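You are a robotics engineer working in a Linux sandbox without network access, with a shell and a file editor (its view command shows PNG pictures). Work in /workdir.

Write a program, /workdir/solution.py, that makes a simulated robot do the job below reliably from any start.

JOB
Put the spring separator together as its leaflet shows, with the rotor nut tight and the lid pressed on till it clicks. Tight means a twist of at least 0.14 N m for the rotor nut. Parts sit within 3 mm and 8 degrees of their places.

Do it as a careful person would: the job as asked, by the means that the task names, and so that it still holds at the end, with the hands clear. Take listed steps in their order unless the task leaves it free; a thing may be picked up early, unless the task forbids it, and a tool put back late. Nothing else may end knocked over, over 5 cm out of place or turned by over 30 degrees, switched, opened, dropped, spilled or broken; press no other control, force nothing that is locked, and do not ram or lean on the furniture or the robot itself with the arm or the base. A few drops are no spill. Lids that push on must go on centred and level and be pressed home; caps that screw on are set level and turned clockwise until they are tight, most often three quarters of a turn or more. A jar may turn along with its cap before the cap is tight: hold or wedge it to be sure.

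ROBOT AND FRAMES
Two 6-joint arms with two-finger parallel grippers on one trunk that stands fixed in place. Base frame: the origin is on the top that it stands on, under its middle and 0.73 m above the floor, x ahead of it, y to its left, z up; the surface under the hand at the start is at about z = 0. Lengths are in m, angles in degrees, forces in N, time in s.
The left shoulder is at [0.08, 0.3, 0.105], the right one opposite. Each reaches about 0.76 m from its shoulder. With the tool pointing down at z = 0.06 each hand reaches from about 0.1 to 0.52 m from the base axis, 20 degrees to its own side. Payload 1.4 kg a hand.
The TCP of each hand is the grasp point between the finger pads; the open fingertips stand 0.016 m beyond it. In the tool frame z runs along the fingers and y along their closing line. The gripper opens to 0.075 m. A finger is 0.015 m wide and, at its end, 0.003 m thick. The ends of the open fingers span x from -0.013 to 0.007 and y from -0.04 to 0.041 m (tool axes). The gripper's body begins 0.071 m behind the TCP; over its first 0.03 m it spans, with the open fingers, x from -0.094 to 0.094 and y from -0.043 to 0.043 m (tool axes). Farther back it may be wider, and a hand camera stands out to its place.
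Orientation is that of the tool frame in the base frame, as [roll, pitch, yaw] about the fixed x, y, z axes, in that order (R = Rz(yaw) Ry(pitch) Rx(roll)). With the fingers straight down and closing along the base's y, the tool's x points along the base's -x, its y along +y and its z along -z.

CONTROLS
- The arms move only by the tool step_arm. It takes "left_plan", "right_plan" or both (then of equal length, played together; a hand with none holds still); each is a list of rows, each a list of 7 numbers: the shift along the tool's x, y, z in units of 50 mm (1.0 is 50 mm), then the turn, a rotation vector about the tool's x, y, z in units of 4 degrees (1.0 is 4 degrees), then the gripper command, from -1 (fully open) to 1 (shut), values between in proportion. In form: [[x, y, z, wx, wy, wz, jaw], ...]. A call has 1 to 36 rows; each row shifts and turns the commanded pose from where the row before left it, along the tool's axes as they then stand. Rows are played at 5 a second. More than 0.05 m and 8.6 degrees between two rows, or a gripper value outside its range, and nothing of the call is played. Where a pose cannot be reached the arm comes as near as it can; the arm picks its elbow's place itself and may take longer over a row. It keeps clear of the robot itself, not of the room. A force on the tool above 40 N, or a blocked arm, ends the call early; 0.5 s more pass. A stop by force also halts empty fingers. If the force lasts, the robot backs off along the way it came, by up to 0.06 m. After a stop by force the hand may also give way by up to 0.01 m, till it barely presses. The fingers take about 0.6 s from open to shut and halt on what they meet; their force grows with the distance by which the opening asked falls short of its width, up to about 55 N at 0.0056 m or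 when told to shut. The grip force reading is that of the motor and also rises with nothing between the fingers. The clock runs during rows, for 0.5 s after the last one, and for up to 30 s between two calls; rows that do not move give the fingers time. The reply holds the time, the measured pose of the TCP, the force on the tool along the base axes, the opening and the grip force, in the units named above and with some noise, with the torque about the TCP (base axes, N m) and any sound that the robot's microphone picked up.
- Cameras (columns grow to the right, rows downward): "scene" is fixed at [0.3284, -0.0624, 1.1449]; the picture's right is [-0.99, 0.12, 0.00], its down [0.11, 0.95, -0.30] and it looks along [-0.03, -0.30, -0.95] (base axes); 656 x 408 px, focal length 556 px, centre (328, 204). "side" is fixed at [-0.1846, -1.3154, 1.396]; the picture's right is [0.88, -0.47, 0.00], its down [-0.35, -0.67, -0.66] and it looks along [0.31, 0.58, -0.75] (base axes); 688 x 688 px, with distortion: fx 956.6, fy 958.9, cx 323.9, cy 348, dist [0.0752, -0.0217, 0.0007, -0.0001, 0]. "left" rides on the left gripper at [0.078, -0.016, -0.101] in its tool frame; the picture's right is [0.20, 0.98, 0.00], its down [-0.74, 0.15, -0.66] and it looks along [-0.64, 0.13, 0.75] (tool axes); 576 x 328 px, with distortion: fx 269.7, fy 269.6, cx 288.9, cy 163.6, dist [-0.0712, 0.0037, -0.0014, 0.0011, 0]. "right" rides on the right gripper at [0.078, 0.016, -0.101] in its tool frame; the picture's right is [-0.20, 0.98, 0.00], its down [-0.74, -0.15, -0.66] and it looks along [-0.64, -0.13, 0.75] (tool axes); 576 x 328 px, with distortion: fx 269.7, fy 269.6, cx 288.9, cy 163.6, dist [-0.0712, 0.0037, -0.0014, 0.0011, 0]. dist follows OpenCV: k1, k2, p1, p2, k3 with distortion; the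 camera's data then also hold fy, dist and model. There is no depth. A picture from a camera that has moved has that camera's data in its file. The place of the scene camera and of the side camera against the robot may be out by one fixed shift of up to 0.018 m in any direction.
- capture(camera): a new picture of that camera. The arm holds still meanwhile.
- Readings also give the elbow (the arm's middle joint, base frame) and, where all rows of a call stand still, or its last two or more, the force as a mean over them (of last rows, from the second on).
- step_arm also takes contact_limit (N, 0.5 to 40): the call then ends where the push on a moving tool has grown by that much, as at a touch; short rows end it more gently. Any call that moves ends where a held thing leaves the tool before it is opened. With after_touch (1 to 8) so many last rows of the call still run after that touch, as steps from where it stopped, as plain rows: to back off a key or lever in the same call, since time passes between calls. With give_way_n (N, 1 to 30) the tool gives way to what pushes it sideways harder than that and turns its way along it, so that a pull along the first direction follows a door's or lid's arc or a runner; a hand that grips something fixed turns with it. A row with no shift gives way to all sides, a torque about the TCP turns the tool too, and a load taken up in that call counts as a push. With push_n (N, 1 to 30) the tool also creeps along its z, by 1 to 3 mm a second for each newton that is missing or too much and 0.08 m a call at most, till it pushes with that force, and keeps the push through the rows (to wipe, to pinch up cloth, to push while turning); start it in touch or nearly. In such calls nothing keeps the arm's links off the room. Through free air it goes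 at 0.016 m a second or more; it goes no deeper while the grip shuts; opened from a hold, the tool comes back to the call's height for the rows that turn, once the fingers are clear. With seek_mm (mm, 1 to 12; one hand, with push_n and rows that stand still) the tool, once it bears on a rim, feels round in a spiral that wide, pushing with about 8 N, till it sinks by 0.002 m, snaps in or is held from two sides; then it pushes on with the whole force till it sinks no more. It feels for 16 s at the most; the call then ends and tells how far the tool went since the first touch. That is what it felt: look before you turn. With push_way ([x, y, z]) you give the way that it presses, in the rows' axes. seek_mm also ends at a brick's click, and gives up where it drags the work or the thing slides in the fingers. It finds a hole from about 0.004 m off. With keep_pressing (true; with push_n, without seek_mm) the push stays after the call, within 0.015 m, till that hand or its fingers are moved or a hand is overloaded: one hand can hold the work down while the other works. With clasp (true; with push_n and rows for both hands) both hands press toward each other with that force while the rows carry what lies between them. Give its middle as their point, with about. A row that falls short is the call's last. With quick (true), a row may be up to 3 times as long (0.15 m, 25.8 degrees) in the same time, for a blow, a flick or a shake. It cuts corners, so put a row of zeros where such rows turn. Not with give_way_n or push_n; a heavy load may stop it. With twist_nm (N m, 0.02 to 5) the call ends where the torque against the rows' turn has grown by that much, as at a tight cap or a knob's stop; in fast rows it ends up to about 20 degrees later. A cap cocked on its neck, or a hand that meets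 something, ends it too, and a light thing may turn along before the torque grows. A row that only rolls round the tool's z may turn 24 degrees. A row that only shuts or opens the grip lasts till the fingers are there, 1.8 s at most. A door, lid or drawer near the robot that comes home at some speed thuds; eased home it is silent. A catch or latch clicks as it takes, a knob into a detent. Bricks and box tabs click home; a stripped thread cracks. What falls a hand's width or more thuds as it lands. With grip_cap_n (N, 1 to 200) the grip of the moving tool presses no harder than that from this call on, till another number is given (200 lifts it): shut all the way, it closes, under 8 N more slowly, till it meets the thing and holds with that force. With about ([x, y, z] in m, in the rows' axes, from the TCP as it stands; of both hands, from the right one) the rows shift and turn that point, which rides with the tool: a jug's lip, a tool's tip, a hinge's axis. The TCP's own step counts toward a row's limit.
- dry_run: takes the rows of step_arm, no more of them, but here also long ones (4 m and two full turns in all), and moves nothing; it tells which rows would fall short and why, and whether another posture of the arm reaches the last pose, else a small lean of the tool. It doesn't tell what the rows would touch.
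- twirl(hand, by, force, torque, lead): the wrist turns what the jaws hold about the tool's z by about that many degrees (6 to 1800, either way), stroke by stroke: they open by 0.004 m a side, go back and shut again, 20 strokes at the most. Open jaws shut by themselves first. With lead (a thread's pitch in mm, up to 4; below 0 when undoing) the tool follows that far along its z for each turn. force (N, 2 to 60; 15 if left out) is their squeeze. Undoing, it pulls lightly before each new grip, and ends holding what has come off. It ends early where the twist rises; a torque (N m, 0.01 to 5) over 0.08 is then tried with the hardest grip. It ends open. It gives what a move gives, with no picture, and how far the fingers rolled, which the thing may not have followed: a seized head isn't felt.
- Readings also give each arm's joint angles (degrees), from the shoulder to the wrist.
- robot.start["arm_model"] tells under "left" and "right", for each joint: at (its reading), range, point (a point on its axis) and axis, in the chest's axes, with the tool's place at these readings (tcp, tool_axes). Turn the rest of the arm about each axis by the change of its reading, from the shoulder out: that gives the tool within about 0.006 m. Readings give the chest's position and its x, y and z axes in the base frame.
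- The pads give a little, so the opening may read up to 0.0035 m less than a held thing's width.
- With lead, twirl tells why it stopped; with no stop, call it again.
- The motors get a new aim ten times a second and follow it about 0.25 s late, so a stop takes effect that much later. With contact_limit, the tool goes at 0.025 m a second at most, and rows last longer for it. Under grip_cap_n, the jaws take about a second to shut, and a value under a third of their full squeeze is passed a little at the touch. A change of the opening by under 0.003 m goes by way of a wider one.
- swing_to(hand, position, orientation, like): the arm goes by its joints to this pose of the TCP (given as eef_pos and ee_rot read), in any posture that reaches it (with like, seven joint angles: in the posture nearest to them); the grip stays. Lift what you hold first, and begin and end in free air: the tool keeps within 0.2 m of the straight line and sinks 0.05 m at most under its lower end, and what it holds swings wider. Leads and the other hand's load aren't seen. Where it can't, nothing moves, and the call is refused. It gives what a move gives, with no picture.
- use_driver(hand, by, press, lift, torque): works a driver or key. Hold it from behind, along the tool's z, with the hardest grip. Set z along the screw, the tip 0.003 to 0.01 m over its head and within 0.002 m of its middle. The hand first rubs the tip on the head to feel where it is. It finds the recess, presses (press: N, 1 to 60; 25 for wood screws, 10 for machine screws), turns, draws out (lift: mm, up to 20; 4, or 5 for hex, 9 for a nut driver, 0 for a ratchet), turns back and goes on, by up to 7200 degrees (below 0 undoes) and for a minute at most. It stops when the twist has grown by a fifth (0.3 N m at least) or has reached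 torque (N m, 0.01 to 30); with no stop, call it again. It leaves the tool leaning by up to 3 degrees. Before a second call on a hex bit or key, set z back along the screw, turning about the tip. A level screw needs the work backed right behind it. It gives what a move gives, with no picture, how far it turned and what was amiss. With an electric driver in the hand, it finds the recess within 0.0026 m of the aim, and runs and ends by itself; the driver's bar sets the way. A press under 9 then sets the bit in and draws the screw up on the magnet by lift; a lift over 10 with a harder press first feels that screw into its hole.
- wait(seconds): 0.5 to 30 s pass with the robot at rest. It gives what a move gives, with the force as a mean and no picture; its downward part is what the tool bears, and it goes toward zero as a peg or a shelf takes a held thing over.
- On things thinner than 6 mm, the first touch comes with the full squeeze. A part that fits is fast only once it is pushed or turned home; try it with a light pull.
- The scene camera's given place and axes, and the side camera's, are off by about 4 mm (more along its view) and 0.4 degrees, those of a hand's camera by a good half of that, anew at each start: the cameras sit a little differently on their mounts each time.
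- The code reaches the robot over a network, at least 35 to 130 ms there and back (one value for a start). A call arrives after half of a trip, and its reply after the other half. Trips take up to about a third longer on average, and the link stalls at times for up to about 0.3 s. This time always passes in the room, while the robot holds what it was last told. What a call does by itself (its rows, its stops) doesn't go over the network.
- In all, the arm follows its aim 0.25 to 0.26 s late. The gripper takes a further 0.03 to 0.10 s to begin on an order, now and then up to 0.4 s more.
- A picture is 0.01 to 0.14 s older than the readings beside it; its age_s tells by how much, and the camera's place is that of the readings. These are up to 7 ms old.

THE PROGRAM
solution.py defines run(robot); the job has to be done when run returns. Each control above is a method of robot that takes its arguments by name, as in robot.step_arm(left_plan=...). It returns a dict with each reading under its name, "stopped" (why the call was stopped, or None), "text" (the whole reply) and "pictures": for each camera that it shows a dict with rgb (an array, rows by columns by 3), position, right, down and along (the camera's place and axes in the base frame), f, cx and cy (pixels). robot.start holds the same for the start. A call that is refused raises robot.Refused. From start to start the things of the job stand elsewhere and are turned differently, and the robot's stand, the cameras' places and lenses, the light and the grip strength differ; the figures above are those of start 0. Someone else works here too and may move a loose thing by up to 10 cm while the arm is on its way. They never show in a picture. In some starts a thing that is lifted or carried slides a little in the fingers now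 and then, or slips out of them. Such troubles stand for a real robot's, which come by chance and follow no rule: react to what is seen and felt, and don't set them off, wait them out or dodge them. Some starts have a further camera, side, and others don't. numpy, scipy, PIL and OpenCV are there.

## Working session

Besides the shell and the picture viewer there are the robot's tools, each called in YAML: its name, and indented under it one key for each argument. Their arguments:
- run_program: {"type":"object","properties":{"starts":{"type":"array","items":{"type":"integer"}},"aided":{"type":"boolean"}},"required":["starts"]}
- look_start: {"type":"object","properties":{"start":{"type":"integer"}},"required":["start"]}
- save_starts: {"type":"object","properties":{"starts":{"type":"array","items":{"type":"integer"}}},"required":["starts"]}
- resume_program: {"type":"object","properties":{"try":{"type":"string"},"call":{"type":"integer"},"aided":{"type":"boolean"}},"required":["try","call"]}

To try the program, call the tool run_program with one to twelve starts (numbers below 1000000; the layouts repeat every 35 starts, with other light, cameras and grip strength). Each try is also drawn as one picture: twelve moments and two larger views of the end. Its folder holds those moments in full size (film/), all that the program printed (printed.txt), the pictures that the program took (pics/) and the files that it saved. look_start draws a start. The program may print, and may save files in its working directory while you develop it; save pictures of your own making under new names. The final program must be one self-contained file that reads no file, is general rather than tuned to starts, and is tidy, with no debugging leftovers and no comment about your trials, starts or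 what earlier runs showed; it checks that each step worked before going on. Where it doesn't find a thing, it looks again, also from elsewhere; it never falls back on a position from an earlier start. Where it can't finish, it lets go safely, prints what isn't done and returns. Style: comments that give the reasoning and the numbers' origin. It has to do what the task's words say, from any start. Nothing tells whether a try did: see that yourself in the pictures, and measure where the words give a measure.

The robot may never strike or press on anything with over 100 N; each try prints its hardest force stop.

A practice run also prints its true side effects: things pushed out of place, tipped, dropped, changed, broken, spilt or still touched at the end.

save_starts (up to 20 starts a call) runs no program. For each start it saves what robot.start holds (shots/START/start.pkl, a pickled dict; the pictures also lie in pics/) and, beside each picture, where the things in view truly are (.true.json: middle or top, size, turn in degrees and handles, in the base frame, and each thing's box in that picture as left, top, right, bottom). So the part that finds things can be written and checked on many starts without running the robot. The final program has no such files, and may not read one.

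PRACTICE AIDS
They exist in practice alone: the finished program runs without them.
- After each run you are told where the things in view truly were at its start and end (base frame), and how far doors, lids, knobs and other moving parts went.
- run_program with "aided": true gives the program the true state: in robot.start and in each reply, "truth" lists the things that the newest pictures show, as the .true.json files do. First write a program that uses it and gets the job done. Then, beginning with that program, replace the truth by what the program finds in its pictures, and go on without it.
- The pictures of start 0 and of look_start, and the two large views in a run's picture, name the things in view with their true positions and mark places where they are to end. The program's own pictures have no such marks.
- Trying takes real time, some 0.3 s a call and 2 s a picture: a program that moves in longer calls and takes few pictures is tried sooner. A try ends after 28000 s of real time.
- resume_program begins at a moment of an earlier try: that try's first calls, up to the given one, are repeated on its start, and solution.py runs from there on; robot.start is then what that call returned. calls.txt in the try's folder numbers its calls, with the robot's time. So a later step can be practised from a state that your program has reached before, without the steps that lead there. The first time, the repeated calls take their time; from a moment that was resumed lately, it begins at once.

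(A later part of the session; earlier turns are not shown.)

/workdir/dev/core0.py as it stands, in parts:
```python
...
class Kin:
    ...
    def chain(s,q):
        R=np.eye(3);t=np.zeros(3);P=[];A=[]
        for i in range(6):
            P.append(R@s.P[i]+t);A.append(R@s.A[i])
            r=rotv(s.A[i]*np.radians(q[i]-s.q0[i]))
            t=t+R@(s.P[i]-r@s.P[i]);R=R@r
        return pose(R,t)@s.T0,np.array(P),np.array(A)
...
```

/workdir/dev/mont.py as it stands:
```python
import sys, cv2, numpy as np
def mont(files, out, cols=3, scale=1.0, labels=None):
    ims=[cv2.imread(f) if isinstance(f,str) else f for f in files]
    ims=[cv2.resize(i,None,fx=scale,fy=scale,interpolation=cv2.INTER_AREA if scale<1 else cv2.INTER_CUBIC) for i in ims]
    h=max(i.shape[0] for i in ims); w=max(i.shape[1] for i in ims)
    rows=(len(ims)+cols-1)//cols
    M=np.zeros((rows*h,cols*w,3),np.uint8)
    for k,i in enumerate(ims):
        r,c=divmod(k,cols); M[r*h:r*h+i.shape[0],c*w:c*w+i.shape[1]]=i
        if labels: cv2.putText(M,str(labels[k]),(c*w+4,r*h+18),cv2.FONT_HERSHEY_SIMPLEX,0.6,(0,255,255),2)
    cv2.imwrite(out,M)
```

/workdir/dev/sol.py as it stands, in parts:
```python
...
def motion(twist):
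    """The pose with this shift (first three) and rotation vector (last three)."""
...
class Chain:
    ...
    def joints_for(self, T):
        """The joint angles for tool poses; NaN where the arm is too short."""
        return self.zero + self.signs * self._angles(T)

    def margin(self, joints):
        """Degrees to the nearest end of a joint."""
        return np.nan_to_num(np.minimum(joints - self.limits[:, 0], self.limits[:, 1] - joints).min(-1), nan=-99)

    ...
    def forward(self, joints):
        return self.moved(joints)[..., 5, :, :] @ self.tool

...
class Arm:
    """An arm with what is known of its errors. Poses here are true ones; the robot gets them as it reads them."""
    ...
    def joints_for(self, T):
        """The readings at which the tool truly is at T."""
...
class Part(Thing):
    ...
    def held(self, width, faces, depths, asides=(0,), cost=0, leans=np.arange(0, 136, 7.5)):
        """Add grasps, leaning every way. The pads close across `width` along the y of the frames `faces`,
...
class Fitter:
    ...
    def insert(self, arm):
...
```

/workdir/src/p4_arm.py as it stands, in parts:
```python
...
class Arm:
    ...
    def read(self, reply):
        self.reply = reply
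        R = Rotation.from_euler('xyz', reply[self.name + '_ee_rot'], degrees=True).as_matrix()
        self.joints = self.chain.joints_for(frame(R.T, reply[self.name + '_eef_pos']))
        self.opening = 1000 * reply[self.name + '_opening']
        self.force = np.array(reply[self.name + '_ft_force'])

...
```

```bash
cd /workdir; cat dev/pics.py dev/zoom.py dev/calls.py dev/lag.py dev/held.py dev/util.py dev/build.sh; grep -n "ERRAND" runs/016_start4/log.txt runs/016_start5/log.txt; tail -60 runs/016_start4/log.txt | cut -c1-260
```

```text
import sys,pickle,cv2,numpy as np,glob
sys.path.insert(0,'/workdir/dev')
from mont import mont
def load(run):
    return pickle.load(open(glob.glob('/workdir/runs/%03d_*/rec.pkl'%int(run))[0],'rb'))
def image(calls,n):
    p=list(calls[n-1][2]['pictures'].values())[0]; return cv2.imdecode(p['rgb'],1)[...,::-1].copy()
if __name__=='__main__':
    s,c=load(sys.argv[1]); ns=list(map(int,sys.argv[2:]))
    mont([image(c,n) for n in ns],'/workdir/dev/m.png',cols=2 if len(ns)<5 else 3,scale=1.3 if len(ns)<5 else 1,labels=ns)
import sys; sys.path.insert(0,'/workdir/dev')
from pics import *
s,c=load(sys.argv[1]); x0,y0,x1,y1=map(int,sys.argv[2].split(',')); ns=list(map(int,sys.argv[3:]))
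cols=2 if len(ns)<5 else 3
k=1500/cols/(x1-x0)
mont([cv2.resize(image(c,n)[y0:y1,x0:x1],None,fx=k,fy=k,interpolation=cv2.INTER_CUBIC) for n in ns],'/workdir/dev/m.png',cols=cols,scale=1,labels=ns)
import sys; sys.path.insert(0,'/workdir/dev')
from pics import *
np.set_printoptions(linewidth=220,suppress=True,precision=2)
s,c=load(sys.argv[1]); a,b=int(sys.argv[2]),int(sys.argv[3]); side=sys.argv[4] if len(sys.argv)>4 else 'right'
for n in range(a,min(b,len(c))+1):
    name,k,r=c[n-1]
    if isinstance(r,str): print(n,name,'REFUSED',r); continue
    if name=='capture': print(n,'capture',k['camera']); continue
    rows=k.get(side+'_plan',[])
    known=('t','stopped','text','pictures','truth','taken')
    print(n,name,len(rows),{x:y for x,y in k.items() if 'plan' not in x},'t',r['t'],1000*np.array(r[side+'_eef_pos']),r[side+'_ee_rot'],'F',r[side+'_ft_force'],'M',r[side+'_ft_torque'],'op',r[side+'_opening'],r[side+'_gripper_force'],r['stopped'] or '',{x:y for x,y in r.items() if x not in known and not x.startswith(('left','right','chest'))} or '')
import sys; sys.path.insert(0,'/workdir/dev')
from pics import *
from sol import *
np.set_printoptions(linewidth=220,suppress=True,precision=2)
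s,c=load(sys.argv[1]); a,b=int(sys.argv[2]),int(sys.argv[3]); side=sys.argv[4] if len(sys.argv)>4 else 'right'
class R: start=s
arm=Arm(R,side); aim=arm.aim
for n,(name,k,r) in enumerate(c,1):
    if name!='step_arm' or side+'_plan' not in k or isinstance(r,str): continue
    q0=arm.chain.joints_for(aim); j0=arm.joints
    for row in k[side+'_plan']: aim=aim@motion(np.array(row[:6])*[50,50,50,4,4,4])
    arm.read(r)
    q=arm.chain.joints_for(aim)
    if a<=n<=b: print(n,len(k[side+'_plan']),'dcmd',q-q0,'dq',arm.joints-j0,'lag',arm.joints-q,'xyz lag',(arm.chain.forward(arm.joints)-aim)[:3,3])
    if r['stopped']: aim=arm.chain.forward(arm.joints)
from util import *
from pics import load,image
import sol,glob; sol.VERBOSE=False
class R: pass
def state(run,n):
    s,c=load(run); R.start=s; w=World(R); S=pickle.load(open(glob.glob('/workdir/runs/%03d_*/states.pkl'%int(run))[0],'rb'))[n]
    everything=[w.base,w.rest]+w.leaflets+w.parts
    for r,e in zip(w.arms+w.cameras,S['errors']): r.errors=e
    for t,p in zip(everything,S['poses']):
        if p: t.spot=Spot(p[0],SEATED if p[1] else STANDING); t.seated=p[1]
    for a,(q,o,l,g) in zip(w.arms,S['arms']): a.joints,a.opening,a.load,a.grip=q,o,l and everything[l],g; a.aim=a.chain.forward(q)
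    name,p=list(c[n-1][2]['pictures'].items())[0]; p=dict(p); p['rgb']=cv2.imdecode(p['rgb'],1)
    rig=[r for r in w.arms+w.cameras if r.name==name][0]
    v=w.view(rig,p); v.truth={t['name']:t for t in c[n-1][2].get('truth',[])}
    return w,rig,v
def crop(view,items,box,k):
    im=draw(view,items,scale=k,mask=False); x0,y0,x1,y1=box; return im[y0*k:y1*k,x0*k:x1*k]
import sys,pickle,time; sys.path.insert(0,'/workdir/dev')
from sol import *
from mont import mont
from lay import things as true_things
np.set_printoptions(linewidth=200,suppress=True,precision=2)
class Fake:
    def __init__(s,i): s.start=pickle.load(open(f'/workdir/shots/{i}/start.pkl','rb'))
    def capture(s,camera): return s.start
NAMES={'catch cup':'catch cup','rotor':'orange rotor','rotor nut':'rotor nut','drum':'separator drum','chute gate':'chute gate','lid':'drum lid','hopper':'feed hopper','gate rest':'gate rest'}
def true_place(T,name):
    if name=='base':
        r=T['gate rest']['centre']; return shift([1000*r[0]+110,1000*r[1]+70,0])@turn(Z,-90)
    t=T[NAMES[name]]; c=1000*np.array(t['centre']); R=turn(Z,t['yaw'])
    if name=='chute gate': return shift(c)@R@turn(Y,t['tilt'])@shift([0,0,-18.5])
    return shift(c*[1,1,0])@R@shift([-32*(name=='drum'),0,0])
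def true_leaflets(T):
    return [shift(1000*np.array(t['centre'])*[1,1,0])@turn(Z,t['yaw']+90)@shift([-96.5,0,0]) for k,t in T.items() if 'leaflet' in k]
def draw(view,items,scale=2,mask=True):
    im=view.rgb[...,::-1].astype(np.uint8).copy()
    if mask: m=view.robot_depth<FAR; im[m]=im[m]//2+np.uint8([60,0,60])
    im=cv2.resize(im,None,fx=scale,fy=scale,interpolation=cv2.INTER_CUBIC)
    for k,(sh,P) in enumerate(items):
        _,uv,_,_=view.outline(sh,P,[o for j,o in enumerate(items) if j!=k])
        for u in uv: cv2.circle(im,tuple(np.round(((u+0.5)*scale-0.5)*16).astype(int)),12,(0,255,0),-1,cv2.LINE_AA,4)
    return im
#!/bin/bash
cd /workdir; cat src/p[0-9]*.py $1 > dev/sol.py; cp dev/sol.py solution.py
runs/016_start4/log.txt:44:ERRAND right catch cup seat w 55 gap 71 t 46.2
runs/016_start4/log.txt:82:ERRAND right rotor seat w 20 gap 36 t 87.2
runs/016_start4/log.txt:124:ERRAND right rotor nut seat w 24.2 gap 40.2 t 132.5
runs/016_start5/log.txt:43:ERRAND right catch cup seat w 55 gap 71 t 47.6
runs/016_start5/log.txt:74:ERRAND right rotor seat w 20 gap 36 t 79.9
runs/016_start5/log.txt:112:ERRAND right rotor nut seat w 24.2 gap 40.2 t 120.4
runs/016_start5/log.txt:240:ERRAND right drum seat w 24 gap 40 t 420.4
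runs/016_start5/log.txt:273:ERRAND right chute gate [ 436.02 -170.75    5.8 ] w 37 gap 53 t 457.8
runs/016_start5/log.txt:288:ERRAND right chute gate seat w 21.6 gap 37.6 t 503.5
runs/016_start5/log.txt:327:ERRAND right lid seat w 32 gap 48 t 541.1
   twist -66 [-1.09  1.79 -1.39  0.13  0.28  0.28] lead [-1.47 -0.14  1.1 ] F [0.1 0.4 1.4] M [0.06, -0.14, 0.05] lag [-0.29 -0.39 -0.51 -0.38  0.01 -0.58] open 23.2  
   twist -96 [-1.77  1.42 -1.49  0.16  0.76  0.07] lead [-1.47 -0.14  1.1 ] F [4.3 2.7 2. ] M [-0.1, 0.08, 0.1] lag [-0.15 -0.71 -0.12 -0.69  0.25 -0.22] open 23.2  
   twist -126 [-1.72  1.11 -1.8  -0.11  0.24  0.24] lead [-1.47 -0.14  1.1 ] F [-0.6 -0.7  0.3] M [-0.01, -0.1, 0.09] lag [-0.35 -0.58 -0.2  -0.5  -0.24 -0.59] open 23.2  
[196]
look right base 0.51  rest 0.47 h cup 0.49 rotor 0.55  gate 0.53 opper 0.59
  load rotor nut merit 0.55 share 0.41 moved [-0.22 -0.04 -2.02 -0.32 -0.47  0.02] open 23.2
   twist 84 [-0.11  1.15 -1.12  0.85 -0.15  0.7 ] lead [-1.47 -0.14  1.1 ] F [-0.3  0.  -0.5] M [-0.22, 0.25, 0.07] lag [-0.24 -0.96  0.2  -1.12 -0.14 -0.94] open 23.5  
   twist 54 [ 0.1   1.02 -1.25  0.92 -0.15  0.9 ] lead [-1.47 -0.14  1.1 ] F [-0.6 -1.1 -0.4] M [-0.04, 0.3, 0.03] lag [-0.12 -1.16  0.5  -1.42  0.28 -1.03] open 23.5  
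   twist 24 [ 0.32  1.3  -1.39  0.73  0.06  0.62] lead [-1.47 -0.14  1.1 ] F [-1.9 -0.7  0. ] M [0.1, -0.03, 0.12] lag [-0.12 -0.87  0.14 -1.09  0.48 -0.76] open 23.5  
   twist -6 [ 0.29  1.58 -1.65  0.67  0.35  0.32] lead [-1.47 -0.14  1.1 ] F [-6.3 -4.  -0.2] M [0.01, -0.12, 0.09] lag [-0.18 -0.89  0.19 -1.07  0.46 -0.52] open 23.5  
   twist -36 [-0.84  1.56 -1.72  0.5   0.5   0.61] lead [-1.47 -0.14  1.1 ] F [1.2 1.2 1.8] M [0.03, 0.06, 0.07] lag [-0.09 -0.68 -0.16 -0.83  0.36 -0.72] open 23.5  
   twist -66 [-0.83  1.6  -1.88  0.44  0.36  0.27] lead [-1.47 -0.14  1.1 ] F [-0.8 -1.  -0.6] M [0.18, -0.12, 0.08] lag [-0.11 -0.47 -0.43 -0.39  0.34 -0.4 ] open 23.5  
   twist -96 [-1.57  1.44 -1.99  0.12  0.62 -0.13] lead [-1.47 -0.14  1.1 ] F [3.  2.3 2.3] M [0.01, 0.02, 0.12] lag [-0.2  -0.67 -0.15 -0.58  0.13 -0.08] open 23.5  
   twist -126 [-0.76  0.6  -2.48 -0.02  0.37  0.25] lead [-1.47 -0.14  1.1 ] F [-3.2 -2.7 -0.5] M [0.06, -0.1, 0.07] lag [-0.09 -0.5  -0.28 -0.43 -0.12 -0.34] open 23.5  
[213]
look right base 0.53  rest 0.45 h cup 0.49 rotor 0.53  gate 0.53 opper 0.58
  load rotor nut merit 0.50 share 0.41 moved [ 0.04  0.03 -2.3  -0.22  0.14  0.01] open 23.5
   twist 84 [ 0.05  1.45 -3.2   0.82 -0.29  0.68] lead [-1.47 -0.14  1.1 ] F [-0.7 -0.7  0. ] M [-0.26, 0.28, 0.07] lag [-0.17 -0.95  0.22 -1.25 -0.04 -0.86] open 23.2  
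   twist 54 [ 0.12  1.79 -3.51  1.1  -0.07  0.89] lead [-1.47 -0.14  1.1 ] F [-0.6 -1.2 -1. ] M [-0.16, 0.42, 0.06] lag [-0.15 -1.12  0.47 -1.59  0.16 -1.05] open 23.2  
   twist 24 [ 0.32  1.89 -3.48  0.54 -0.09  1.71] lead [-1.47 -0.14  1.1 ] F [2.3 3.8 2.4] M [-0.22, 0.14, 0.22] lag [-0.04 -0.6  -0.27 -0.74  0.49 -1.78] open 23.2  
   twist -6 [ 0.18  2.22 -3.61  0.84  0.29  0.3 ] lead [-1.47 -0.14  1.1 ] F [-5.6 -4.5  1. ] M [0.03, -0.14, 0.1] lag [-0.17 -0.83  0.08 -1.1   0.63 -0.5 ] open 23.2  
   twist -36 [-0.91  2.11 -3.74  1.    0.8   0.49] lead [-1.47 -0.14  1.1 ] F [1.4 1.5 3.1] M [0.05, -0.01, 0.11] lag [-0.01 -1.08  0.39 -1.42  0.76 -0.53] open 23.2  
   twist -66 [-1.    1.76 -3.14  0.25  0.62  1.58] lead [-1.47 -0.14  1.1 ] F [6.5 3.2 3.5] M [0.33, 0.22, 0.27] lag [-0.13 -0.65 -0.36 -0.69  0.2  -1.73] open 23.2  
   twist -96 [-0.97  1.67 -3.42 -0.14  0.25  0.56] lead [-1.47 -0.14  1.1 ] F [1.7 1.1 0.4] M [0.31, -0.3, 0.07] lag [-0.35 -0.61 -0.15 -0.57 -0.26 -0.93] open 23.2  
   twist -126 [-1.32  0.82 -3.78 -0.07  0.36  0.94] lead [-1.47 -0.14  1.1 ] F [3.  1.7 2.5] M [0.01, -0.22, 0.2] lag [-0.21 -0.46 -0.36 -0.47 -0.11 -1.16] open 23.2  
[230]
    track rotor share 0.63 merit 0.34 chi 27.9
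look right base 0.56  rest 0.43 h cup 0.47  gate 0.51 opper 0.56
  load rotor nut merit 0.54 share 0.41 moved [-0.04 -0.06 -3.2  -0.11 -0.35  0.02] open 23.2
Traceback (most recent call last):
  File "solution.py", line 1689, in run
    try: main(robot)
         ~~~~^^^^^^^
  File "solution.py", line 1641, in main
    fitter.fit(part)
    ~~~~~~~~~~^^^^^^
  File "solution.py", line 1629, in fit
    self.insert(arm)
    ~~~~~~~~~~~^^^^^
  File "solution.py", line 1600, in insert
    self.screw(job, hold.gap)
    ~~~~~~~~~~^^^^^^^^^^^^^^^
  File "solution.py", line 1578, in screw
    job.twist(yaw, 2.5)
    ~~~~~~~~~^^^^^^^^^^
  File "solution.py", line 1457, in twist
    self.arm.play(self.joints(height, np.outer(yaws - yaws[-1], np.eye(6)[5])) + self.arm.springs(-force * Z))
    ~~~~~~~~~~~~~^^^^^^^^^^^^^^^^^^^^^^^^^^^^^^^^^^^^^^^^^^^^^^^^^^^^^^^^^^^^^^^^^^^^^^^^^^^^^^^^^^^^^^^^^^^^^
  File "solution.py", line 796, in play
    self.read(self.robot.step_arm(**{self.name + '_plan': rows[first:first + 36]}, **options))
              ~~~~~~~~~~~~~~~~~~~^^^^^^^^^^^^^^^^^^^^^^^^^^^^^^^^^^^^^^^^^^^^^^^^^^^^^^^^^^^^
  File "solution.py", line 1663, in call
    r = getattr(s.robot, name)(**k)
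Refused: row 1 steps farther than a row can; nothing moved
```

```bash
cd /workdir; python3 - <<'E'
import re
s=open('dev/pics.py').read()
s=s.replace("""def load(run):
    return pickle.load(open(glob.glob('/workdir/runs/%03d_*/rec.pkl'%int(run))[0],'rb'))""","""def folder(run):
    a,_,b=str(run).partition('s')
    return glob.glob('/workdir/runs/%03d_start%s'%(int(a),b or '*'))[0]
def load(run):
    return pickle.load(open(folder(run)+'/rec.pkl','rb'))""")
open('dev/pics.py','w').write(s)
s=open('dev/held.py').read()
s=s.replace("from pics import load,image","from pics import load,image,folder").replace("glob.glob('/workdir/runs/%03d_*/states.pkl'%int(run))[0]","folder(run)+'/states.pkl'")
open('dev/held.py','w').write(s)
E
sed -n 240,400p runs/016_start5/log.txt | cut -c1-230 | head -130; python3 dev/pics.py 16s5 354 356 358 370
```

```text
ERRAND right drum seat w 24 gap 40 t 420.4
way right 0.8 (4, np.float64(8.0), np.float64(8.0))
[261]
look right drum 0.60
shut [-0.93 -0.08 -0.46 -0.11 -0.01  0.08] 23.7 59.6 [-0.86  0.01 -0.72  0.    0.19  0.08]
[271]
look right 
  load drum merit 0.56 share 0.30 moved [-1.66 -0.51  0.12 -0.51  0.27 -0.18] open 23.7
way right 0.8 (4, np.float64(0.0), np.float64(8.0))
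[273]
look right base 0.51 rotor 0.59  gate 0.59
  load drum merit 0.56 share 0.31 moved [-0.47 -0.17  0.65 -0.77  0.49  0.52] open 23.7
   hover 14.0 [ 0.38 -2.68  9.68 -1.01 -1.34 -0.4 ] lead [0. 0. 0.] F [2.9 0.3 1.9] M [-0.1, 0.08, 0.03] lag [ 0.74  0.88 -0.63  0.92  0.91  0.98] open 23.7  
[275]
    track base share 0.22 merit 0.41 chi 87.3
look right h cup 0.81  gate 0.56
  load drum merit 0.52 share 0.31 moved [ 0.28 -0.05 -0.31 -0.18  0.02  0.28] open 23.7
   hover 11.0 [ 0.83 -1.54  9.59 -1.14 -1.25 -0.65] lead [1.61 0.23 2.59] F [-1.5 -0.8 -1.7] M [-0.04, 0.03, -0.03] lag [ 0.63  0.66 -0.45  0.94  0.83  1.17] open 23.7  
   hover 10.0 [-0.01 -1.59  8.63 -1.22 -1.36 -0.5 ] lead [2.54 0.73 3.43] F [-3.4 -1.7 -2.8] M [-0.11, 0.07, 0.04] lag [ 0.78  0.72 -0.39  0.95  0.87  1.16] open 23.7  
   hover 9.5 [ 0.31  0.15  8.84 -1.13 -1.36 -0.55] lead [3.49 0.72 4.  ] F [-1.5 -0.4 -3.1] M [-0.05, -0.01, -0.01] lag [ 0.69  0.73 -0.43  0.93  0.91  1.11] open 23.7  
   press 2.5 0.0 [ 1.28  0.51  6.18 -1.12 -1.56 -0.57] lead [3.4  0.91 4.  ] F [ 0.3 -0.7  0.2] M [-0.07, 0.0, 0.01] lag [ 0.59  0.22 -0.77  0.45 -0.4   0.88] open 23.7  
   press 2.5 0.0 [-0.25  0.87  4.69 -0.96 -1.26 -0.45] lead [3.4  0.91 4.  ] F [-0.2 -0.3  0.9] M [-0.04, 0.07, -0.05] lag [ 0.65  0.18 -0.84  0.25 -0.57  0.89] open 23.7  
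   press 3.0 0.0 [-0.12  0.83  0.07 -0.87 -1.45 -0.51] lead [3.4  0.91 4.  ] F [ 0.   0.3 -0.2] M [0.1, 0.03, 0.02] lag [ 0.8   0.07 -0.34 -0.49 -0.6   1.03] open 23.7  
   press 3.0 0.0 [-1.57  1.3  -0.27 -0.8  -0.95 -0.54] lead [3.4  0.91 4.  ] F [2.2 1.2 3.8] M [0.22, 0.17, 0.06] lag [ 0.72 -0.08 -0.91 -0.14 -0.97  1.1 ] open 23.7  
   press 3.0 0.0 [-1.57  1.3  -0.37 -0.8  -0.95 -0.54] lead [3.4  0.91 4.  ] F [1.8 0.3 2.4] M [0.19, 0.12, 0.06] lag [ 0.72 -0.08 -0.96 -0.09 -0.99  1.1 ] open 23.7  
   press 3.0 0.0 [-1.57  1.3  -0.37 -0.8  -0.95 -0.54] lead [3.4  0.91 4.  ] F [2.  1.2 3.5] M [0.16, 0.15, 0.02] lag [ 0.72 -0.09 -0.98 -0.07 -0.99  1.1 ] open 23.7  
[285]
look right base 0.46 h cup 0.85  gate 0.58
  load drum merit 0.48 share 0.26 moved [ 0.27  0.16 -0.17  0.37  0.09 -0.32] open 23.7
[289]
look right base 0.47 h cup 0.78 drum 0.64  gate 0.58
released drum [-1.04 -0.07  0.42 -0.41  0.36 -0.98]
errand chute gate 59
ERRAND right chute gate [ 436.02 -170.75    5.8 ] w 37 gap 53 t 457.8
way right 0.8 (4, np.float64(7.999999999999999), np.float64(8.0))
[291]
look right base 0.42  gate 0.58
shut [ 1.34 -0.44  1.86  0.02  0.12  0.22] 35.9 60.0 [ 0.37 -0.1   2.58  0.2   0.01  0.11]
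[304]
look right base 0.40
  load chute gate merit 0.50 share 0.72 moved [-2.68  0.03  1.34  0.19 -0.75 -0.04] open 35.9
way right 0.8 (4, np.float64(8.0), np.float64(8.0))
[306]
look right h cup 0.61 lid 0.68 opper 0.66
  load chute gate merit 0.49 share 0.66 moved [-0.04 -0.33 -0.53 -0.87  2.28 -1.15] open 35.9
[313]
look right h cup 0.66  gate 0.57 lid 0.68 opper 0.61
released chute gate [ 0.08 -3.99 -0.58  1.5   0.1   0.05]
ERRAND right chute gate seat w 21.6 gap 37.6 t 503.5
way right 0.8 (4, np.float64(8.0), np.float64(8.0))
[315]
look right h cup 0.82  gate 0.50 opper 0.58
shut [-0.06 -0.76 -0.56  0.08  0.05  0.17] 20.7 60.0 [-0.02 -0.41 -0.57 -0.11  0.06  0.17]
[324]
look right h cup 0.66 opper 0.59
  load chute gate merit 0.66 share 0.46 moved [-0.16 -0.27 -0.78  0.43  1.18  0.46] open 20.7
way right 0.8 (4, np.float64(18.0), np.float64(18.0))
[326]
look right base 0.37 rotor 0.41 r nut 0.66 drum 0.61
  load chute gate merit 0.69 share 0.46 moved [-0.39 -0.17  0.25  0.17 -0.15  0.17] open 20.7
   hover 27.7 [ 4.85 -1.27 30.74  0.07 -0.01 -0.24] lead [0. 0. 0.] F [ 5.5 -2.5  0.6] M [0.08, 0.12, 0.02] lag [ 1.08 -0.49 -0.17 -1.33  0.3   2.42] open 20.7  
[328]
    track gate rest share 0.19 merit 0.31 chi 2.3
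look right base 0.38 rotor 0.42 r nut 0.65 drum 0.65
  load chute gate merit 0.64 share 0.45 moved [-0.2  -0.03  0.08 -0.22 -0.03 -0.22] open 20.7
   hover 24.7 [ 2.82 -0.68 27.63 -0.24 -0.03 -0.31] lead [-0.81 -2.89 -1.83] F [-1.4  0.8  1.3] M [0.0, 0.05, -0.03] lag [ 1.3  -0.93 -0.12 -1.68  0.36  2.94] open 20.7  
   hover 23.7 [ 0.85 -0.7  24.04 -0.14 -0.01 -0.43] lead [-1.24 -4.   -3.59] F [-0.5 -0.5  1. ] M [-0.01, 0.03, -0.02] lag [ 1.11 -0.81 -0.07 -1.66  0.34  2.82] open 20.7  
   hover 23.2 [ 0.27 -0.23 22.6  -0.14  0.09 -0.43] lead [-1.67 -4.   -3.79] F [-0.7 -0.9  0.6] M [-0.01, 0.02, -0.02] lag [ 1.01 -0.75 -0.04 -1.56  0.42  2.6 ] open 20.7  
   press 2.5 0.0 [-1.71  0.95 12.43  0.37  1.89 -0.58] lead [-1.82 -4.   -3.44] F [0.8 1.3 0.5] M [0.09, 0.02, 0.02] lag [ 1.19 -0.67  0.05 -1.9  -0.39  2.41] open 20.7  
[333]
    track drum share 0.57 merit 0.63 chi 56.3
look right base 0.39  rest 0.42 rotor 0.48 r nut 0.65 drum 0.63
  load chute gate merit 0.57 share 0.31 moved [ 0.57  0.03 -1.35  0.07 -2.41  0.59] open 20.7
drum [ 0.98  0.75  0.39  0.14  0.18 -1.08]
   press 3.0 0.0 [-3.2   1.12  2.54  0.94  2.55 -1.01] lead [-1.82 -4.   -3.44] F [0.3 0.8 1.2] M [-0.03, 0.04, 0.0] lag [ 1.02 -0.99 -0.02 -1.5  -0.2   2.81] open 20.7  
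   press 3.0 0.0 [-0.29  0.32 -0.64  0.31  0.85 -0.55] lead [-1.82 -4.   -3.44] F [-0.3 -1.3  6.2] M [-0.12, 0.08, 0.05] lag [ 1.11 -1.26 -0.45 -1.63 -1.91  2.84] open 20.7  
   press 3.0 0.0 [-0.67  0.39 -1.19  0.44  0.07 -0.52] lead [-1.82 -4.   -3.44] F [ 0.  -2.7  4.2] M [-0.11, 0.08, 0.04] lag [ 0.79 -1.24 -0.56 -1.25 -2.78  2.54] open 20.7  
   press 3.0 0.0 [-0.62  0.44 -1.17  0.49 -0.03 -0.53] lead [-1.82 -4.   -3.44] F [-0.1 -2.4  4.3] M [-0.09, 0.07, 0.01] lag [ 0.77 -1.27 -0.59 -1.16 -2.91  2.57] open 20.7  
[338]
    track drum share 0.49 merit 0.31 chi 166.4
look right base 0.41  rest 0.47 r nut 0.51
  load chute gate merit 0.62 share 0.22 moved [-0.81  0.14  1.88  0.28  2.24 -0.38] open 20.7
[342]
    track gate rest share 0.20 merit 0.31 chi 2.3
    track drum share 0.71 merit 0.33 chi 52.9
look right base 0.37 h cup 0.73 r nut 0.60  gate 0.69
released chute gate [ 0.85 -0.13 -0.32  0.33  4.24  2.04]
ERRAND right lid seat w 32 gap 48 t 541.1
way right 0.8 (4, np.float64(8.0), np.float64(18.0))
[344]
    track drum share 0.16 merit 0.17 chi 2.9
look right base 0.43  rest 0.40 h cup 0.65 lid 0.73 opper 0.70
shut [ 0.27 -0.19 -0.1   0.09  0.01 -0.12] 31.099999999999998 60.1 [-0.21 -0.18 -0.94  0.4   0.09 -0.12]
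[354]
    track base share 0.31 merit 0.34 chi 2.5
look right  rest 0.42 h cup 0.55 opper 0.66
  load lid merit 0.77 share 0.73 moved [-0.84 -0.42 -1.54  0.52  0.02 -0.02] open 31.1
way right 0.8 (4, np.float64(8.0), np.float64(18.0))
[356]
    track rotor share 0.22 merit 0.36 chi 6.5
    track drum share 0.41 merit 0.35 chi 85.0
look right r nut 0.63  gate 0.58
  load lid merit 0.72 share 0.73 moved [ 0.02  0.02  0.04 -0.01 -0.04 -0.01] open 31.1
   hover 13.2 [-3.28  5.26 16.6   0.36  0.11 -0.07] lead [0. 0. 0.] F [5.4 4.3 4.4] M [-0.01, 0.06, 0.06] lag [ 0.45  0.95 -1.82  0.5   0.11  0.52] open 31.1  
[358]
    track rotor share 0.20 merit 0.35 chi 5.7
    track drum share 0.41 merit 0.33 chi 35.0
look right r nut 0.57  gate 0.56
  load lid merit 0.68 share 0.73 moved [ 0.01  0.02 -0.06  0.03 -0.02 -0.02] open 31.1
   hover 10.2 [-2.27  5.26 15.44  1.47  0.33 -0.17] lead [-0.91 -3.6  -2.05] F [0.5 1.6 3.5] M [0.04, 0.05, -0.07] lag [ 0.5   0.56 -1.96 -0.1   0.04  0.73] open 31.1  
   hover 9.2 [-2.76  5.35 15.14  2.06  0.45 -0.12] lead [-2.24 -4.   -4.  ] F [1.6 0.9 4.6] M [0.12, 0.02, 0.02] lag [ 0.41  0.28 -2.08 -0.3  -0.1   0.64] open 31.1  
   hover 8.7 [-3.57  5.34 15.01  2.26  0.47 -0.12] lead [-3.41 -4.   -4.  ] F [ 0.  -0.3  3.9] M [0.12, 0.03, 0.01] lag [ 0.39  0.26 -2.08 -0.48 -0.1   0.63] open 31.1  
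   hover 8.7 [-4.08  5.26 14.91  2.26  0.47 -0.12] lead [-4. -4. -4.] F [0.9 1.  4. ] M [0.12, 0.03, 0.02] lag [ 0.4   0.33 -2.14 -0.49 -0.1   0.64] open 31.1  
   hover 8.7 [-4.01  5.33 14.91  2.26  0.47 -0.12] lead [-4. -4. -4.] F [1.1 0.6 3.6] M [0.11, 0.05, 0.0] lag [ 0.39  0.35 -2.16 -0.49 -0.1   0.63] open 31.1  
   hover 8.7 [-4.01  5.33 14.91  2.26  0.47 -0.12] lead [-4. -4. -4.] F [0.1 1.4 4.6] M [0.14, 0.04, 0.0] lag [ 0.39  0.35 -2.16 -0.49 -0.1   0.63] open 31.1  
   press 2.5 0.0 [-4.16  5.14 15.1   1.97  0.28 -0.1 ] lead [-4. -4. -4.] F [-1.3 -1.1  2.6] M [0.19, -0.01, 0.0] lag [ 0.53 -0.17 -1.58 -1.72 -0.03  0.72] open 31.1  
   press 2.5 0.0 [-4.16  5.14 15.2   1.97  0.28 -0.1 ] lead [-4. -4. -4.] F [-0.4 -2.2  2.3] M [0.19, -0.04, 0.06] lag [ 0.53 -0.18 -1.55 -1.73 -0.02  0.72] open 31.1  
   press 2.5 3.0 [-3.    4.39 15.44  1.47  0.32  0.03] lead [-4. -4. -4.] F [-0.6 -0.6  2.6] M [0.17, -0.1, 0.01] lag [ 0.28  0.18 -2.13 -1.01 -0.25  0.4 ] open 31.1  
   press 2.5 5.0 [-3.84  3.46 14.7   1.37  0.22  0.29] lead [-4. -4. -4.] F [-0.3 -1.1  2.7] M [0.2, -0.03, 0.02] lag [ 0.47  0.07 -1.79 -1.12 -0.2   0.29] open 31.1  
   hover 13.2 [-2.63  3.43 15.12  1.37  0.41 -0.03] lead [-4. -4. -4.] F [0.8 2.1 1.4] M [0.05, 0.0, -0.02] lag [ 0.18  0.76 -1.89 -0.27 -0.22  0.34] open 31.1  
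[370]
    track drum share 0.41 merit 0.39 chi 123.9
look right r nut 0.48  gate 0.54
  load lid merit 0.69 share 0.73 moved [-0.01  0.   -0.02 -0.03 -0.2   0.01] open 31.1
   hover 10.2 [-4.05  3.64 14.99  1.77  0.37  0.03] lead [-4. -4. -4.] F [2.1 1.3 3.1] M [0.04, 0.05, 0.01] lag [ 0.44  0.48 -2.13 -0.15 -0.08  0.5 ] open 31.1  
   hover 9.2 [-3.83  3.72 14.89  1.77  0.37  0.03] lead [-3.89 -4.   -4.  ] F [0.9 0.9 2.9] M [0.08, 0.04, 0.01] lag [ 0.42  0.5  -2.36  0.06 -0.09  0.48] open 31.1  
   hover 8.7 [-3.83  3.72 14.79  1.77  0.37  0.03] lead [-3.91 -4.   -4.  ] F [1.1 0.6 3.7] M [0.07, 0.05, 0.03] lag [ 0.42  0.51 -2.46  0.16 -0.09  0.48] open 31.1  
   hover 8.7 [-3.83  3.72 14.79  1.77  0.37  0.03] lead [-3.92 -4.   -4.  ] F [0.8 0.8 4.4] M [0.07, 0.07, 0.02] lag [ 0.41  0.51 -2.47  0.16 -0.09  0.47] open 31.1  
   hover 8.7 [-3.83  3.72 14.79  1.77  0.37  0.03] lead [-3.94 -4.   -4.  ] F [2.  0.3 4.2] M [0.06, 0.02, 0.02] lag [ 0.41  0.51 -2.47  0.16 -0.09  0.47] open 31.1  
   hover 8.7 [-3.9   3.79 14.79  1.77  0.37  0.03] lead [-3.96 -4.   -4.  ] F [0.9 0.9 4.1] M [0.04, 0.0, 0.0] lag [ 0.42  0.53 -2.49  0.16 -0.09  0.48] open 31.1  
```

View /workdir/dev/m.png

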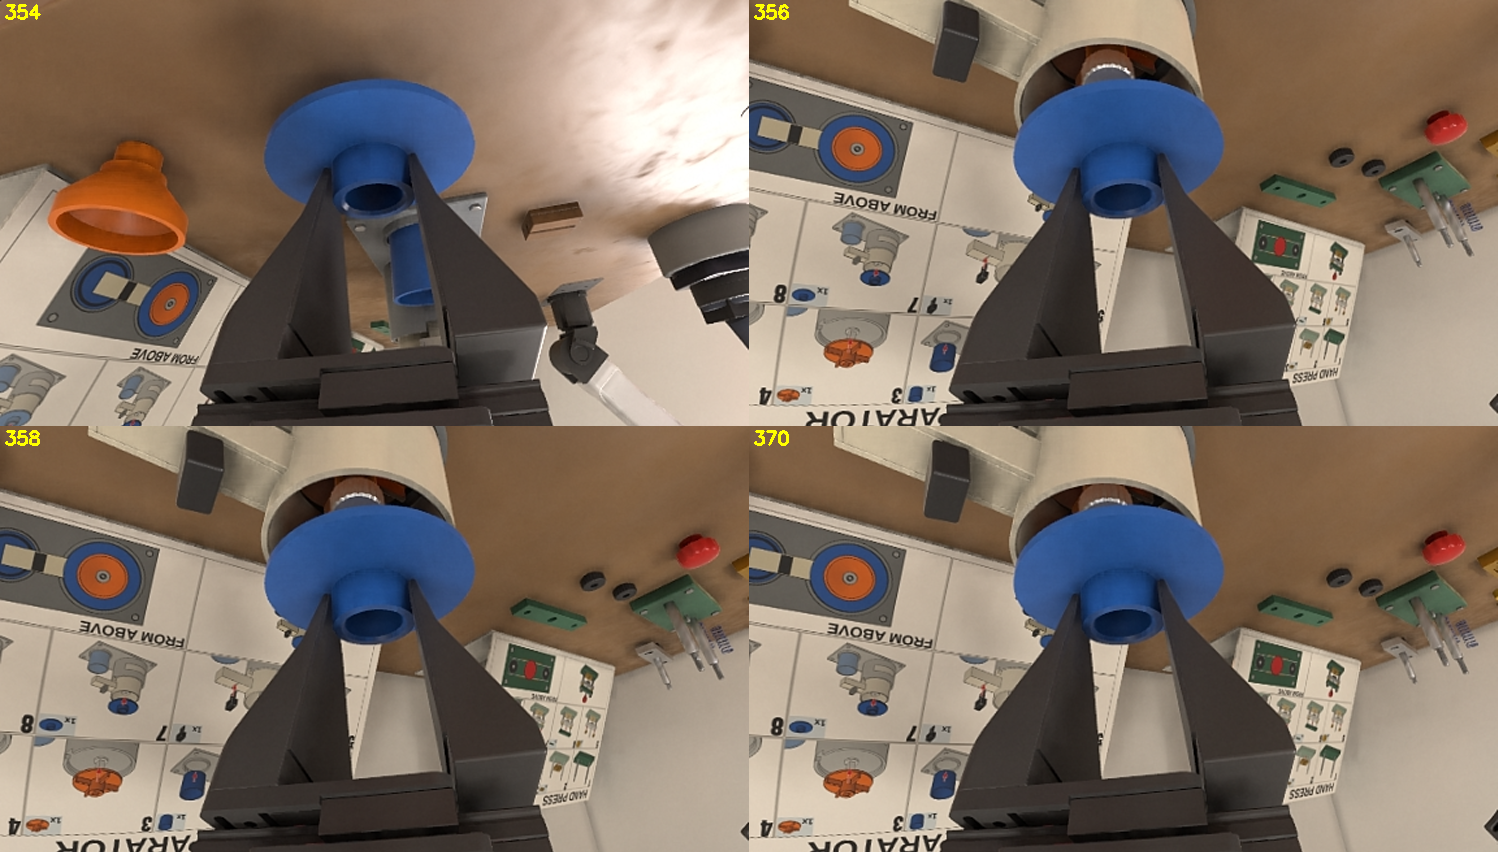

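```bash
cd /workdir; python3 - <<'E'
import sys; sys.path.insert(0,'dev')
from pics import *
s,c=load('16s5')
for n in (261,273,285,289,291,326,328,333,338,342,344,356,358,370,len(c)):
    r=c[n-1][2]
    for t in r.get('truth',[]):
        if t['name'] in('separator drum','chute gate','drum lid','rotor nut') and (n>280): print(n,t['name'],np.round(1000*np.array(t['centre']),1),t.get('size'),t.get('yaw'),t.get('tilt'))
print(c[341][2]['truth'][0])
print(c[341][2].keys()); print(c[340][2].keys()); print(c[340][2]['text'])
E
ls runs/016_start5 runs/016_start5/film
```

```text
285 separator drum [298. -63. 102.] [0.144, 0.08, 0.062] -90.0 1
285 chute gate [439. -57.   6.] [0.012, 0.022, 0.037] -18.0 90
285 rotor nut [298. -32. 106.] [0.025, 0.025, 0.014] 98.0 0
285 drum lid [ 312. -275.   14.] [0.084, 0.084, 0.027] 17.0 0
289 separator drum [297. -63. 101.] [0.144, 0.08, 0.062] -91.0 0
289 chute gate [439. -57.   6.] [0.012, 0.022, 0.037] -18.0 90
289 rotor nut [298. -32. 106.] [0.025, 0.025, 0.014] 98.0 0
289 drum lid [ 312. -275.   14.] [0.084, 0.084, 0.027] 17.0 0
291 separator drum [297. -63. 101.] [0.144, 0.08, 0.062] -91.0 0
291 chute gate [439. -57.   6.] [0.012, 0.022, 0.037] -18.0 90
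291 rotor nut [298. -32. 106.] [0.025, 0.025, 0.014] 98.0 0
291 drum lid [ 312. -275.   14.] [0.084, 0.084, 0.027] 17.0 0
326 separator drum [297. -63. 101.] [0.144, 0.08, 0.062] -91.0 0
326 chute gate [299. -96. 150.] [0.012, 0.022, 0.037] 88.0 1
326 rotor nut [298. -32. 106.] [0.025, 0.025, 0.014] 98.0 0
326 drum lid [ 312. -275.   14.] [0.084, 0.084, 0.027] 17.0 0
328 separator drum [297. -63. 101.] [0.144, 0.08, 0.062] -91.0 0
328 chute gate [300. -96. 146.] [0.012, 0.022, 0.037] 88.0 1
328 rotor nut [298. -32. 106.] [0.025, 0.025, 0.014] 98.0 0
328 drum lid [ 312. -275.   14.] [0.084, 0.084, 0.027] 17.0 0
333 separator drum [297. -65. 101.] [0.144, 0.08, 0.062] -91.0 0
333 chute gate [ 296. -101.  128.] [0.012, 0.022, 0.037] 88.0 3
333 rotor nut [298. -32. 106.] [0.025, 0.025, 0.014] 98.0 0
333 drum lid [ 312. -275.   14.] [0.084, 0.084, 0.027] 17.0 0
338 separator drum [298. -64. 103.] [0.144, 0.08, 0.062] -91.0 11
338 chute gate [ 299. -102.  114.] [0.012, 0.022, 0.037] 88.0 2
338 rotor nut [298. -32. 106.] [0.025, 0.025, 0.014] 98.0 0
338 drum lid [ 312. -275.   14.] [0.084, 0.084, 0.027] 17.0 0
342 separator drum [298. -62. 103.] [0.144, 0.08, 0.062] -90.0 7
342 chute gate [297. -99. 115.] [0.012, 0.022, 0.037] 89.0 8
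342 rotor nut [298. -32. 106.] [0.025, 0.025, 0.014] 98.0 0
342 drum lid [ 312. -275.   14.] [0.084, 0.084, 0.027] 17.0 0
344 separator drum [298. -62. 103.] [0.144, 0.08, 0.062] -90.0 7
344 chute gate [297. -99. 115.] [0.012, 0.022, 0.037] 89.0 8
344 rotor nut [298. -32. 106.] [0.025, 0.025, 0.014] 98.0 0
344 drum lid [ 312. -275.   14.] [0.084, 0.084, 0.027] 17.0 0
356 separator drum [298. -62. 103.] [0.144, 0.08, 0.062] -90.0 7
356 chute gate [297. -99. 115.] [0.012, 0.022, 0.037] 89.0 8
356 rotor nut [298. -32. 106.] [0.025, 0.025, 0.014] 98.0 0
356 drum lid [299. -29. 159.] [0.084, 0.084, 0.027] -28.0 0
358 separator drum [298. -62. 103.] [0.144, 0.08, 0.062] -90.0 7
358 chute gate [297. -99. 115.] [0.012, 0.022, 0.037] 89.0 8
358 rotor nut [298. -32. 106.] [0.025, 0.025, 0.014] 98.0 0
358 drum lid [300. -28. 155.] [0.084, 0.084, 0.027] -28.0 1
370 separator drum [298. -62. 102.] [0.144, 0.08, 0.062] -90.0 6
370 chute gate [ 298. -100.  115.] [0.012, 0.022, 0.037] 90.0 8
370 rotor nut [298. -32. 106.] [0.025, 0.025, 0.014] 98.0 0
370 drum lid [299. -29. 154.] [0.084, 0.084, 0.027] -28.0 2
404 separator drum [298. -62. 102.] [0.144, 0.08, 0.062] -90.0 6
404 chute gate [ 298. -100.  115.] [0.012, 0.022, 0.037] 90.0 8
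404 rotor nut [298. -32. 106.] [0.025, 0.025, 0.014] 98.0 0
404 drum lid [299. -28. 153.] [0.084, 0.084, 0.027] -28.0 2
{'name': 'catch cup', 'centre': [0.298, -0.131, 0.034], 'size': [0.055, 0.055, 0.055], 'yaw': -89.0, 'tilt': 0, 'foot_top_z': [0.006, 0.061]}
dict_keys(['stopped', 'text', 'taken', 'truth', 'pictures'])
dict_keys(['stopped', 'text', 't', 'left_eef_pos', 'left_ee_rot', 'left_ft_force', 'left_ft_torque', 'left_opening', 'left_gripper_force', 'left_joint angles', 'left_elbow', 'right_eef_pos', 'right_ee_rot', 'right_ft_force', 'right_ft_torque', 'right_opening', 'right_gripper_force', 'right_joint angles', 'right_elbow', "right joints allow a turn about the tool's z of", 'chest position', 'chest axes', 'truth', 'pictures'])
t: 541.1
left_eef_pos: [0.2213, 0.3001, 0.1857]
left_ee_rot: [179.9, 24.9, 179.9]
left_ft_force: [-0.3, -0.2, 0.5]
left_ft_torque: [0.01, -0.04, 0.02]
left_opening: 0.0751
left_gripper_force: 0.1
left_joint angles: [0.1, -34.9, 0.0, 115.1, 74.9, 90.1, 0.0]
left_elbow: [-0.071, 0.3001, 0.3211]
right_eef_pos: [0.3032, -0.1288, 0.1443]
right_ee_rot: [178.9, -62.5, 89.9]
right_ft_force: [-4.3, 3.9, -1.5]
right_ft_torque: [-0.07, 0.0, -0.01]
right_opening: 0.037
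right_gripper_force: 0.1
right_joint angles: [0.8, -2.3, 0.0, 132.7, 45.7, 27.6, 93.9]
right_elbow: [0.0691, -0.3001, 0.369]
right joints allow a turn about the tool's z of: [20.0, -230.0]
chest position: [-0.0, -0.0001, 0.1051]
chest axes: [[1.0, 0.0, 0.0], [0.0, 1.0, 0.0], [0.0, 0.0, 1.0]]
runs/016_start5:
calls.txt
film
film.png
log.txt
pics
printed.txt
rec.pkl
solution.py
states.pkl

runs/016_start5/film:
00_0s.png
01_30s.png
02_60s.png
03_94s.png
04_127s.png
05_160s.png
06_205s.png
07_258s.png
08_319s.png
09_420s.png
10_530s.png
11_651s.png
```

```bash
cd /workdir; cat runs/016_start5/printed.txt | tail -5; dev/build.sh; python3 - <<'E'
import sys; sys.path.insert(0,'dev')
from pics import *
from sol import *
np.set_printoptions(linewidth=220,suppress=True,precision=2)
s,c=load('16s5'); side='right'
class R: start=s
arm=Arm(R,side); aim=arm.aim
print(arm.chain.limits.T)
for n,(name,k,r) in enumerate(c,1):
    if name!='step_arm' or side+'_plan' not in k or isinstance(r,str): continue
    m=99
    for row in k[side+'_plan']:
        aim=aim@motion(np.array(row[:6])*[50,50,50,4,4,4]); m=min(m,arm.chain.margin(arm.chain.joints_for(aim)))
    arm.read(r)
    q=arm.chain.joints_for(aim)
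    if (len(k[side+'_plan'])>14 or m<1) and n<360: print(n,len(k[side+'_plan']),'m %.1f'%m,'q',q.round(0),'lag',arm.joints-q,'F',arm.force,r[side+'_ft_torque'], r['stopped'] or '',[k for k in r if 'reach' in k] or '')
    if r['stopped']: aim=arm.chain.forward(arm.joints)
E
```

```text
  File "solution.py", line 1562, in enter
    raise Setback('the %s does not go in' % job.arm.load.name)
<run_path>.Setback: the lid does not go in

calls 404 real 932 cpu 65
[[-148.  -88.    2.  -88.    2. -118.]
 [ 173.  118.  175.   88.  178.  118.]]
5 27 m 3.1 q [  52.  -49.  147.   37.   95. -115.] lag [-0.11  0.13 -0.27  0.35  0.02  0.1 ] F [ 0.4 -0.4  1.2] [0.0, 0.01, 0.04]  
11 29 m 11.9 q [ 23.  -8. 116.  49.  61.   4.] lag [ 0.06 -0.06  0.02 -0.19  0.04  0.08] F [-4.4 -0.8 -3.2] [-0.06, -0.17, 0.02]  
13 17 m 13.5 q [ 60. -37. 148.  28. 119. 105.] lag [-0.3   0.02 -0.43  0.28 -0.46 -0.32] F [ 0.9 -0.5  0.2] [0.0, 0.01, 0.02]  
46 23 m 16.4 q [ 65.  16. 105.  39. 108.  34.] lag [ 0.08 -0.54 -0.17  0.23  0.18 -0.03] F [-0.9 -1.1  0.4] [-0.05, -0.01, 0.0]  
56 19 m 36.8 q [ 49.   2. 100.  51.  97.  11.] lag [-0.07 -0.24 -0.08  0.52  0.09 -0.16] F [-0.3  0.9  0.2] [-0.01, -0.01, 0.0]  
90 15 m 2.0 q [  49.   18.   78.   86.   81. -113.] lag [ 0.17  0.38 -0.18  0.21  0.21  0.35] F [-4.  -4.3 -4.4] [0.01, -0.05, -0.04]  
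110 36 m 2.4 q [  49.   20.   80.   82.   81. -101.] lag [ 0.07  0.3  -0.43  0.23  0.12  0.22] F [1.7 1.1 0.9] [-0.01, -0.03, -0.04]  
128 36 m 2.8 q [  49.   20.   81.   82.   82. -101.] lag [ 0.24  0.25 -0.25  0.13  0.17  0.48] F [-0.6  0.  -0.9] [-0.01, -0.02, -0.03]  
144 36 m 2.3 q [  49.   20.   81.   82.   82. -101.] lag [ 0.15  0.33 -0.52  0.33  0.09  0.31] F [-1.8 -1.  -1.2] [0.05, -0.05, -0.02]  
159 36 m 2.2 q [  49.   20.   81.   82.   81. -102.] lag [ 0.26  0.35 -0.48 -0.01  0.11  0.51] F [1.3 2.3 1.1] [-0.06, -0.02, -0.04]  
176 36 m 2.3 q [  48.   20.   82.   81.   81. -102.] lag [ 0.48  0.11 -0.35 -0.07  0.18  0.58] F [5.7 4.9 2.7] [-0.07, 0.08, -0.07]  
191 36 m 2.7 q [  48.   20.   83.   80.   80. -102.] lag [ 0.12  0.5  -0.64  0.27  0.25  0.47] F [-4.2 -4.3 -2.5] [-0.01, -0.05, -0.06]  
206 36 m 3.0 q [  48.   20.   84.   79.   81. -103.] lag [ 0.39  0.41 -0.75  0.3   0.4   0.61] F [-1.1 -1.6 -0.4] [0.03, 0.0, -0.08]  
224 36 m 3.3 q [  48.   20.   84.   79.   81. -103.] lag [ 0.51  0.37 -0.86  0.27  0.12  0.65] F [-1.3 -0.1 -0.4] [0.01, -0.02, -0.05]  
240 36 m 3.4 q [  47.   19.   85.   77.   80. -103.] lag [ 0.37  0.44 -1.1   0.42  0.24  0.63] F [0.6 0.6 0.9] [0.01, 0.03, -0.02]  
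260 28 m 2.0 q [ 44.  48.  51.  60.  70. -39.] lag [ 0.27  0.32 -1.34  0.62  0.29  0.26] F [0.2 0.9 0.5] [-0.02, 0.03, -0.05]  
272 15 m 19.4 q [ 31.   0.  97.  69.  64. -57.] lag [ 0.47  0.39 -0.03  0.52  1.01  0.71] F [-1.5  0.6 -0.4] [-0.12, 0.07, 0.01]  
305 25 m 13.0 q [14. 26. 89. 66. 96. 71.] lag [ 0.47 -0.09 -0.91  0.73 -0.04  0.64] F [-0.4 -1.  -0.8] [0.0, 0.02, 0.04]  
314 19 m 20.5 q [ 15.   4. 122.  27.  83. -14.] lag [ 0.64 -0.04 -0.59  0.45  0.5   0.93] F [1.8 0.  2.7] [-0.07, 0.1, -0.05]  
325 29 m 16.7 q [  6.  -5. 130.  45.  31. 101.] lag [ 1.06 -0.82  0.03 -1.69  0.28  2.45] F [ 0.5 -0.5  1.8] [-0.04, 0.04, -0.02]  
343 34 m 20.9 q [ -3.   1. 118.  65.  67. -97.] lag [ 1.01 -0.4   0.15 -0.59 -0.33  1.46] F [ 0.3 -0.1  0.5] [0.0, 0.05, -0.02]  
355 19 m 21.0 q [46.  9. 84. 67. 90. -0.] lag [ 0.39  1.38 -1.44  0.64  0.24  0.57] F [ 0.3 -0.5 -1. ] [-0.06, 0.04, 0.03]  
```

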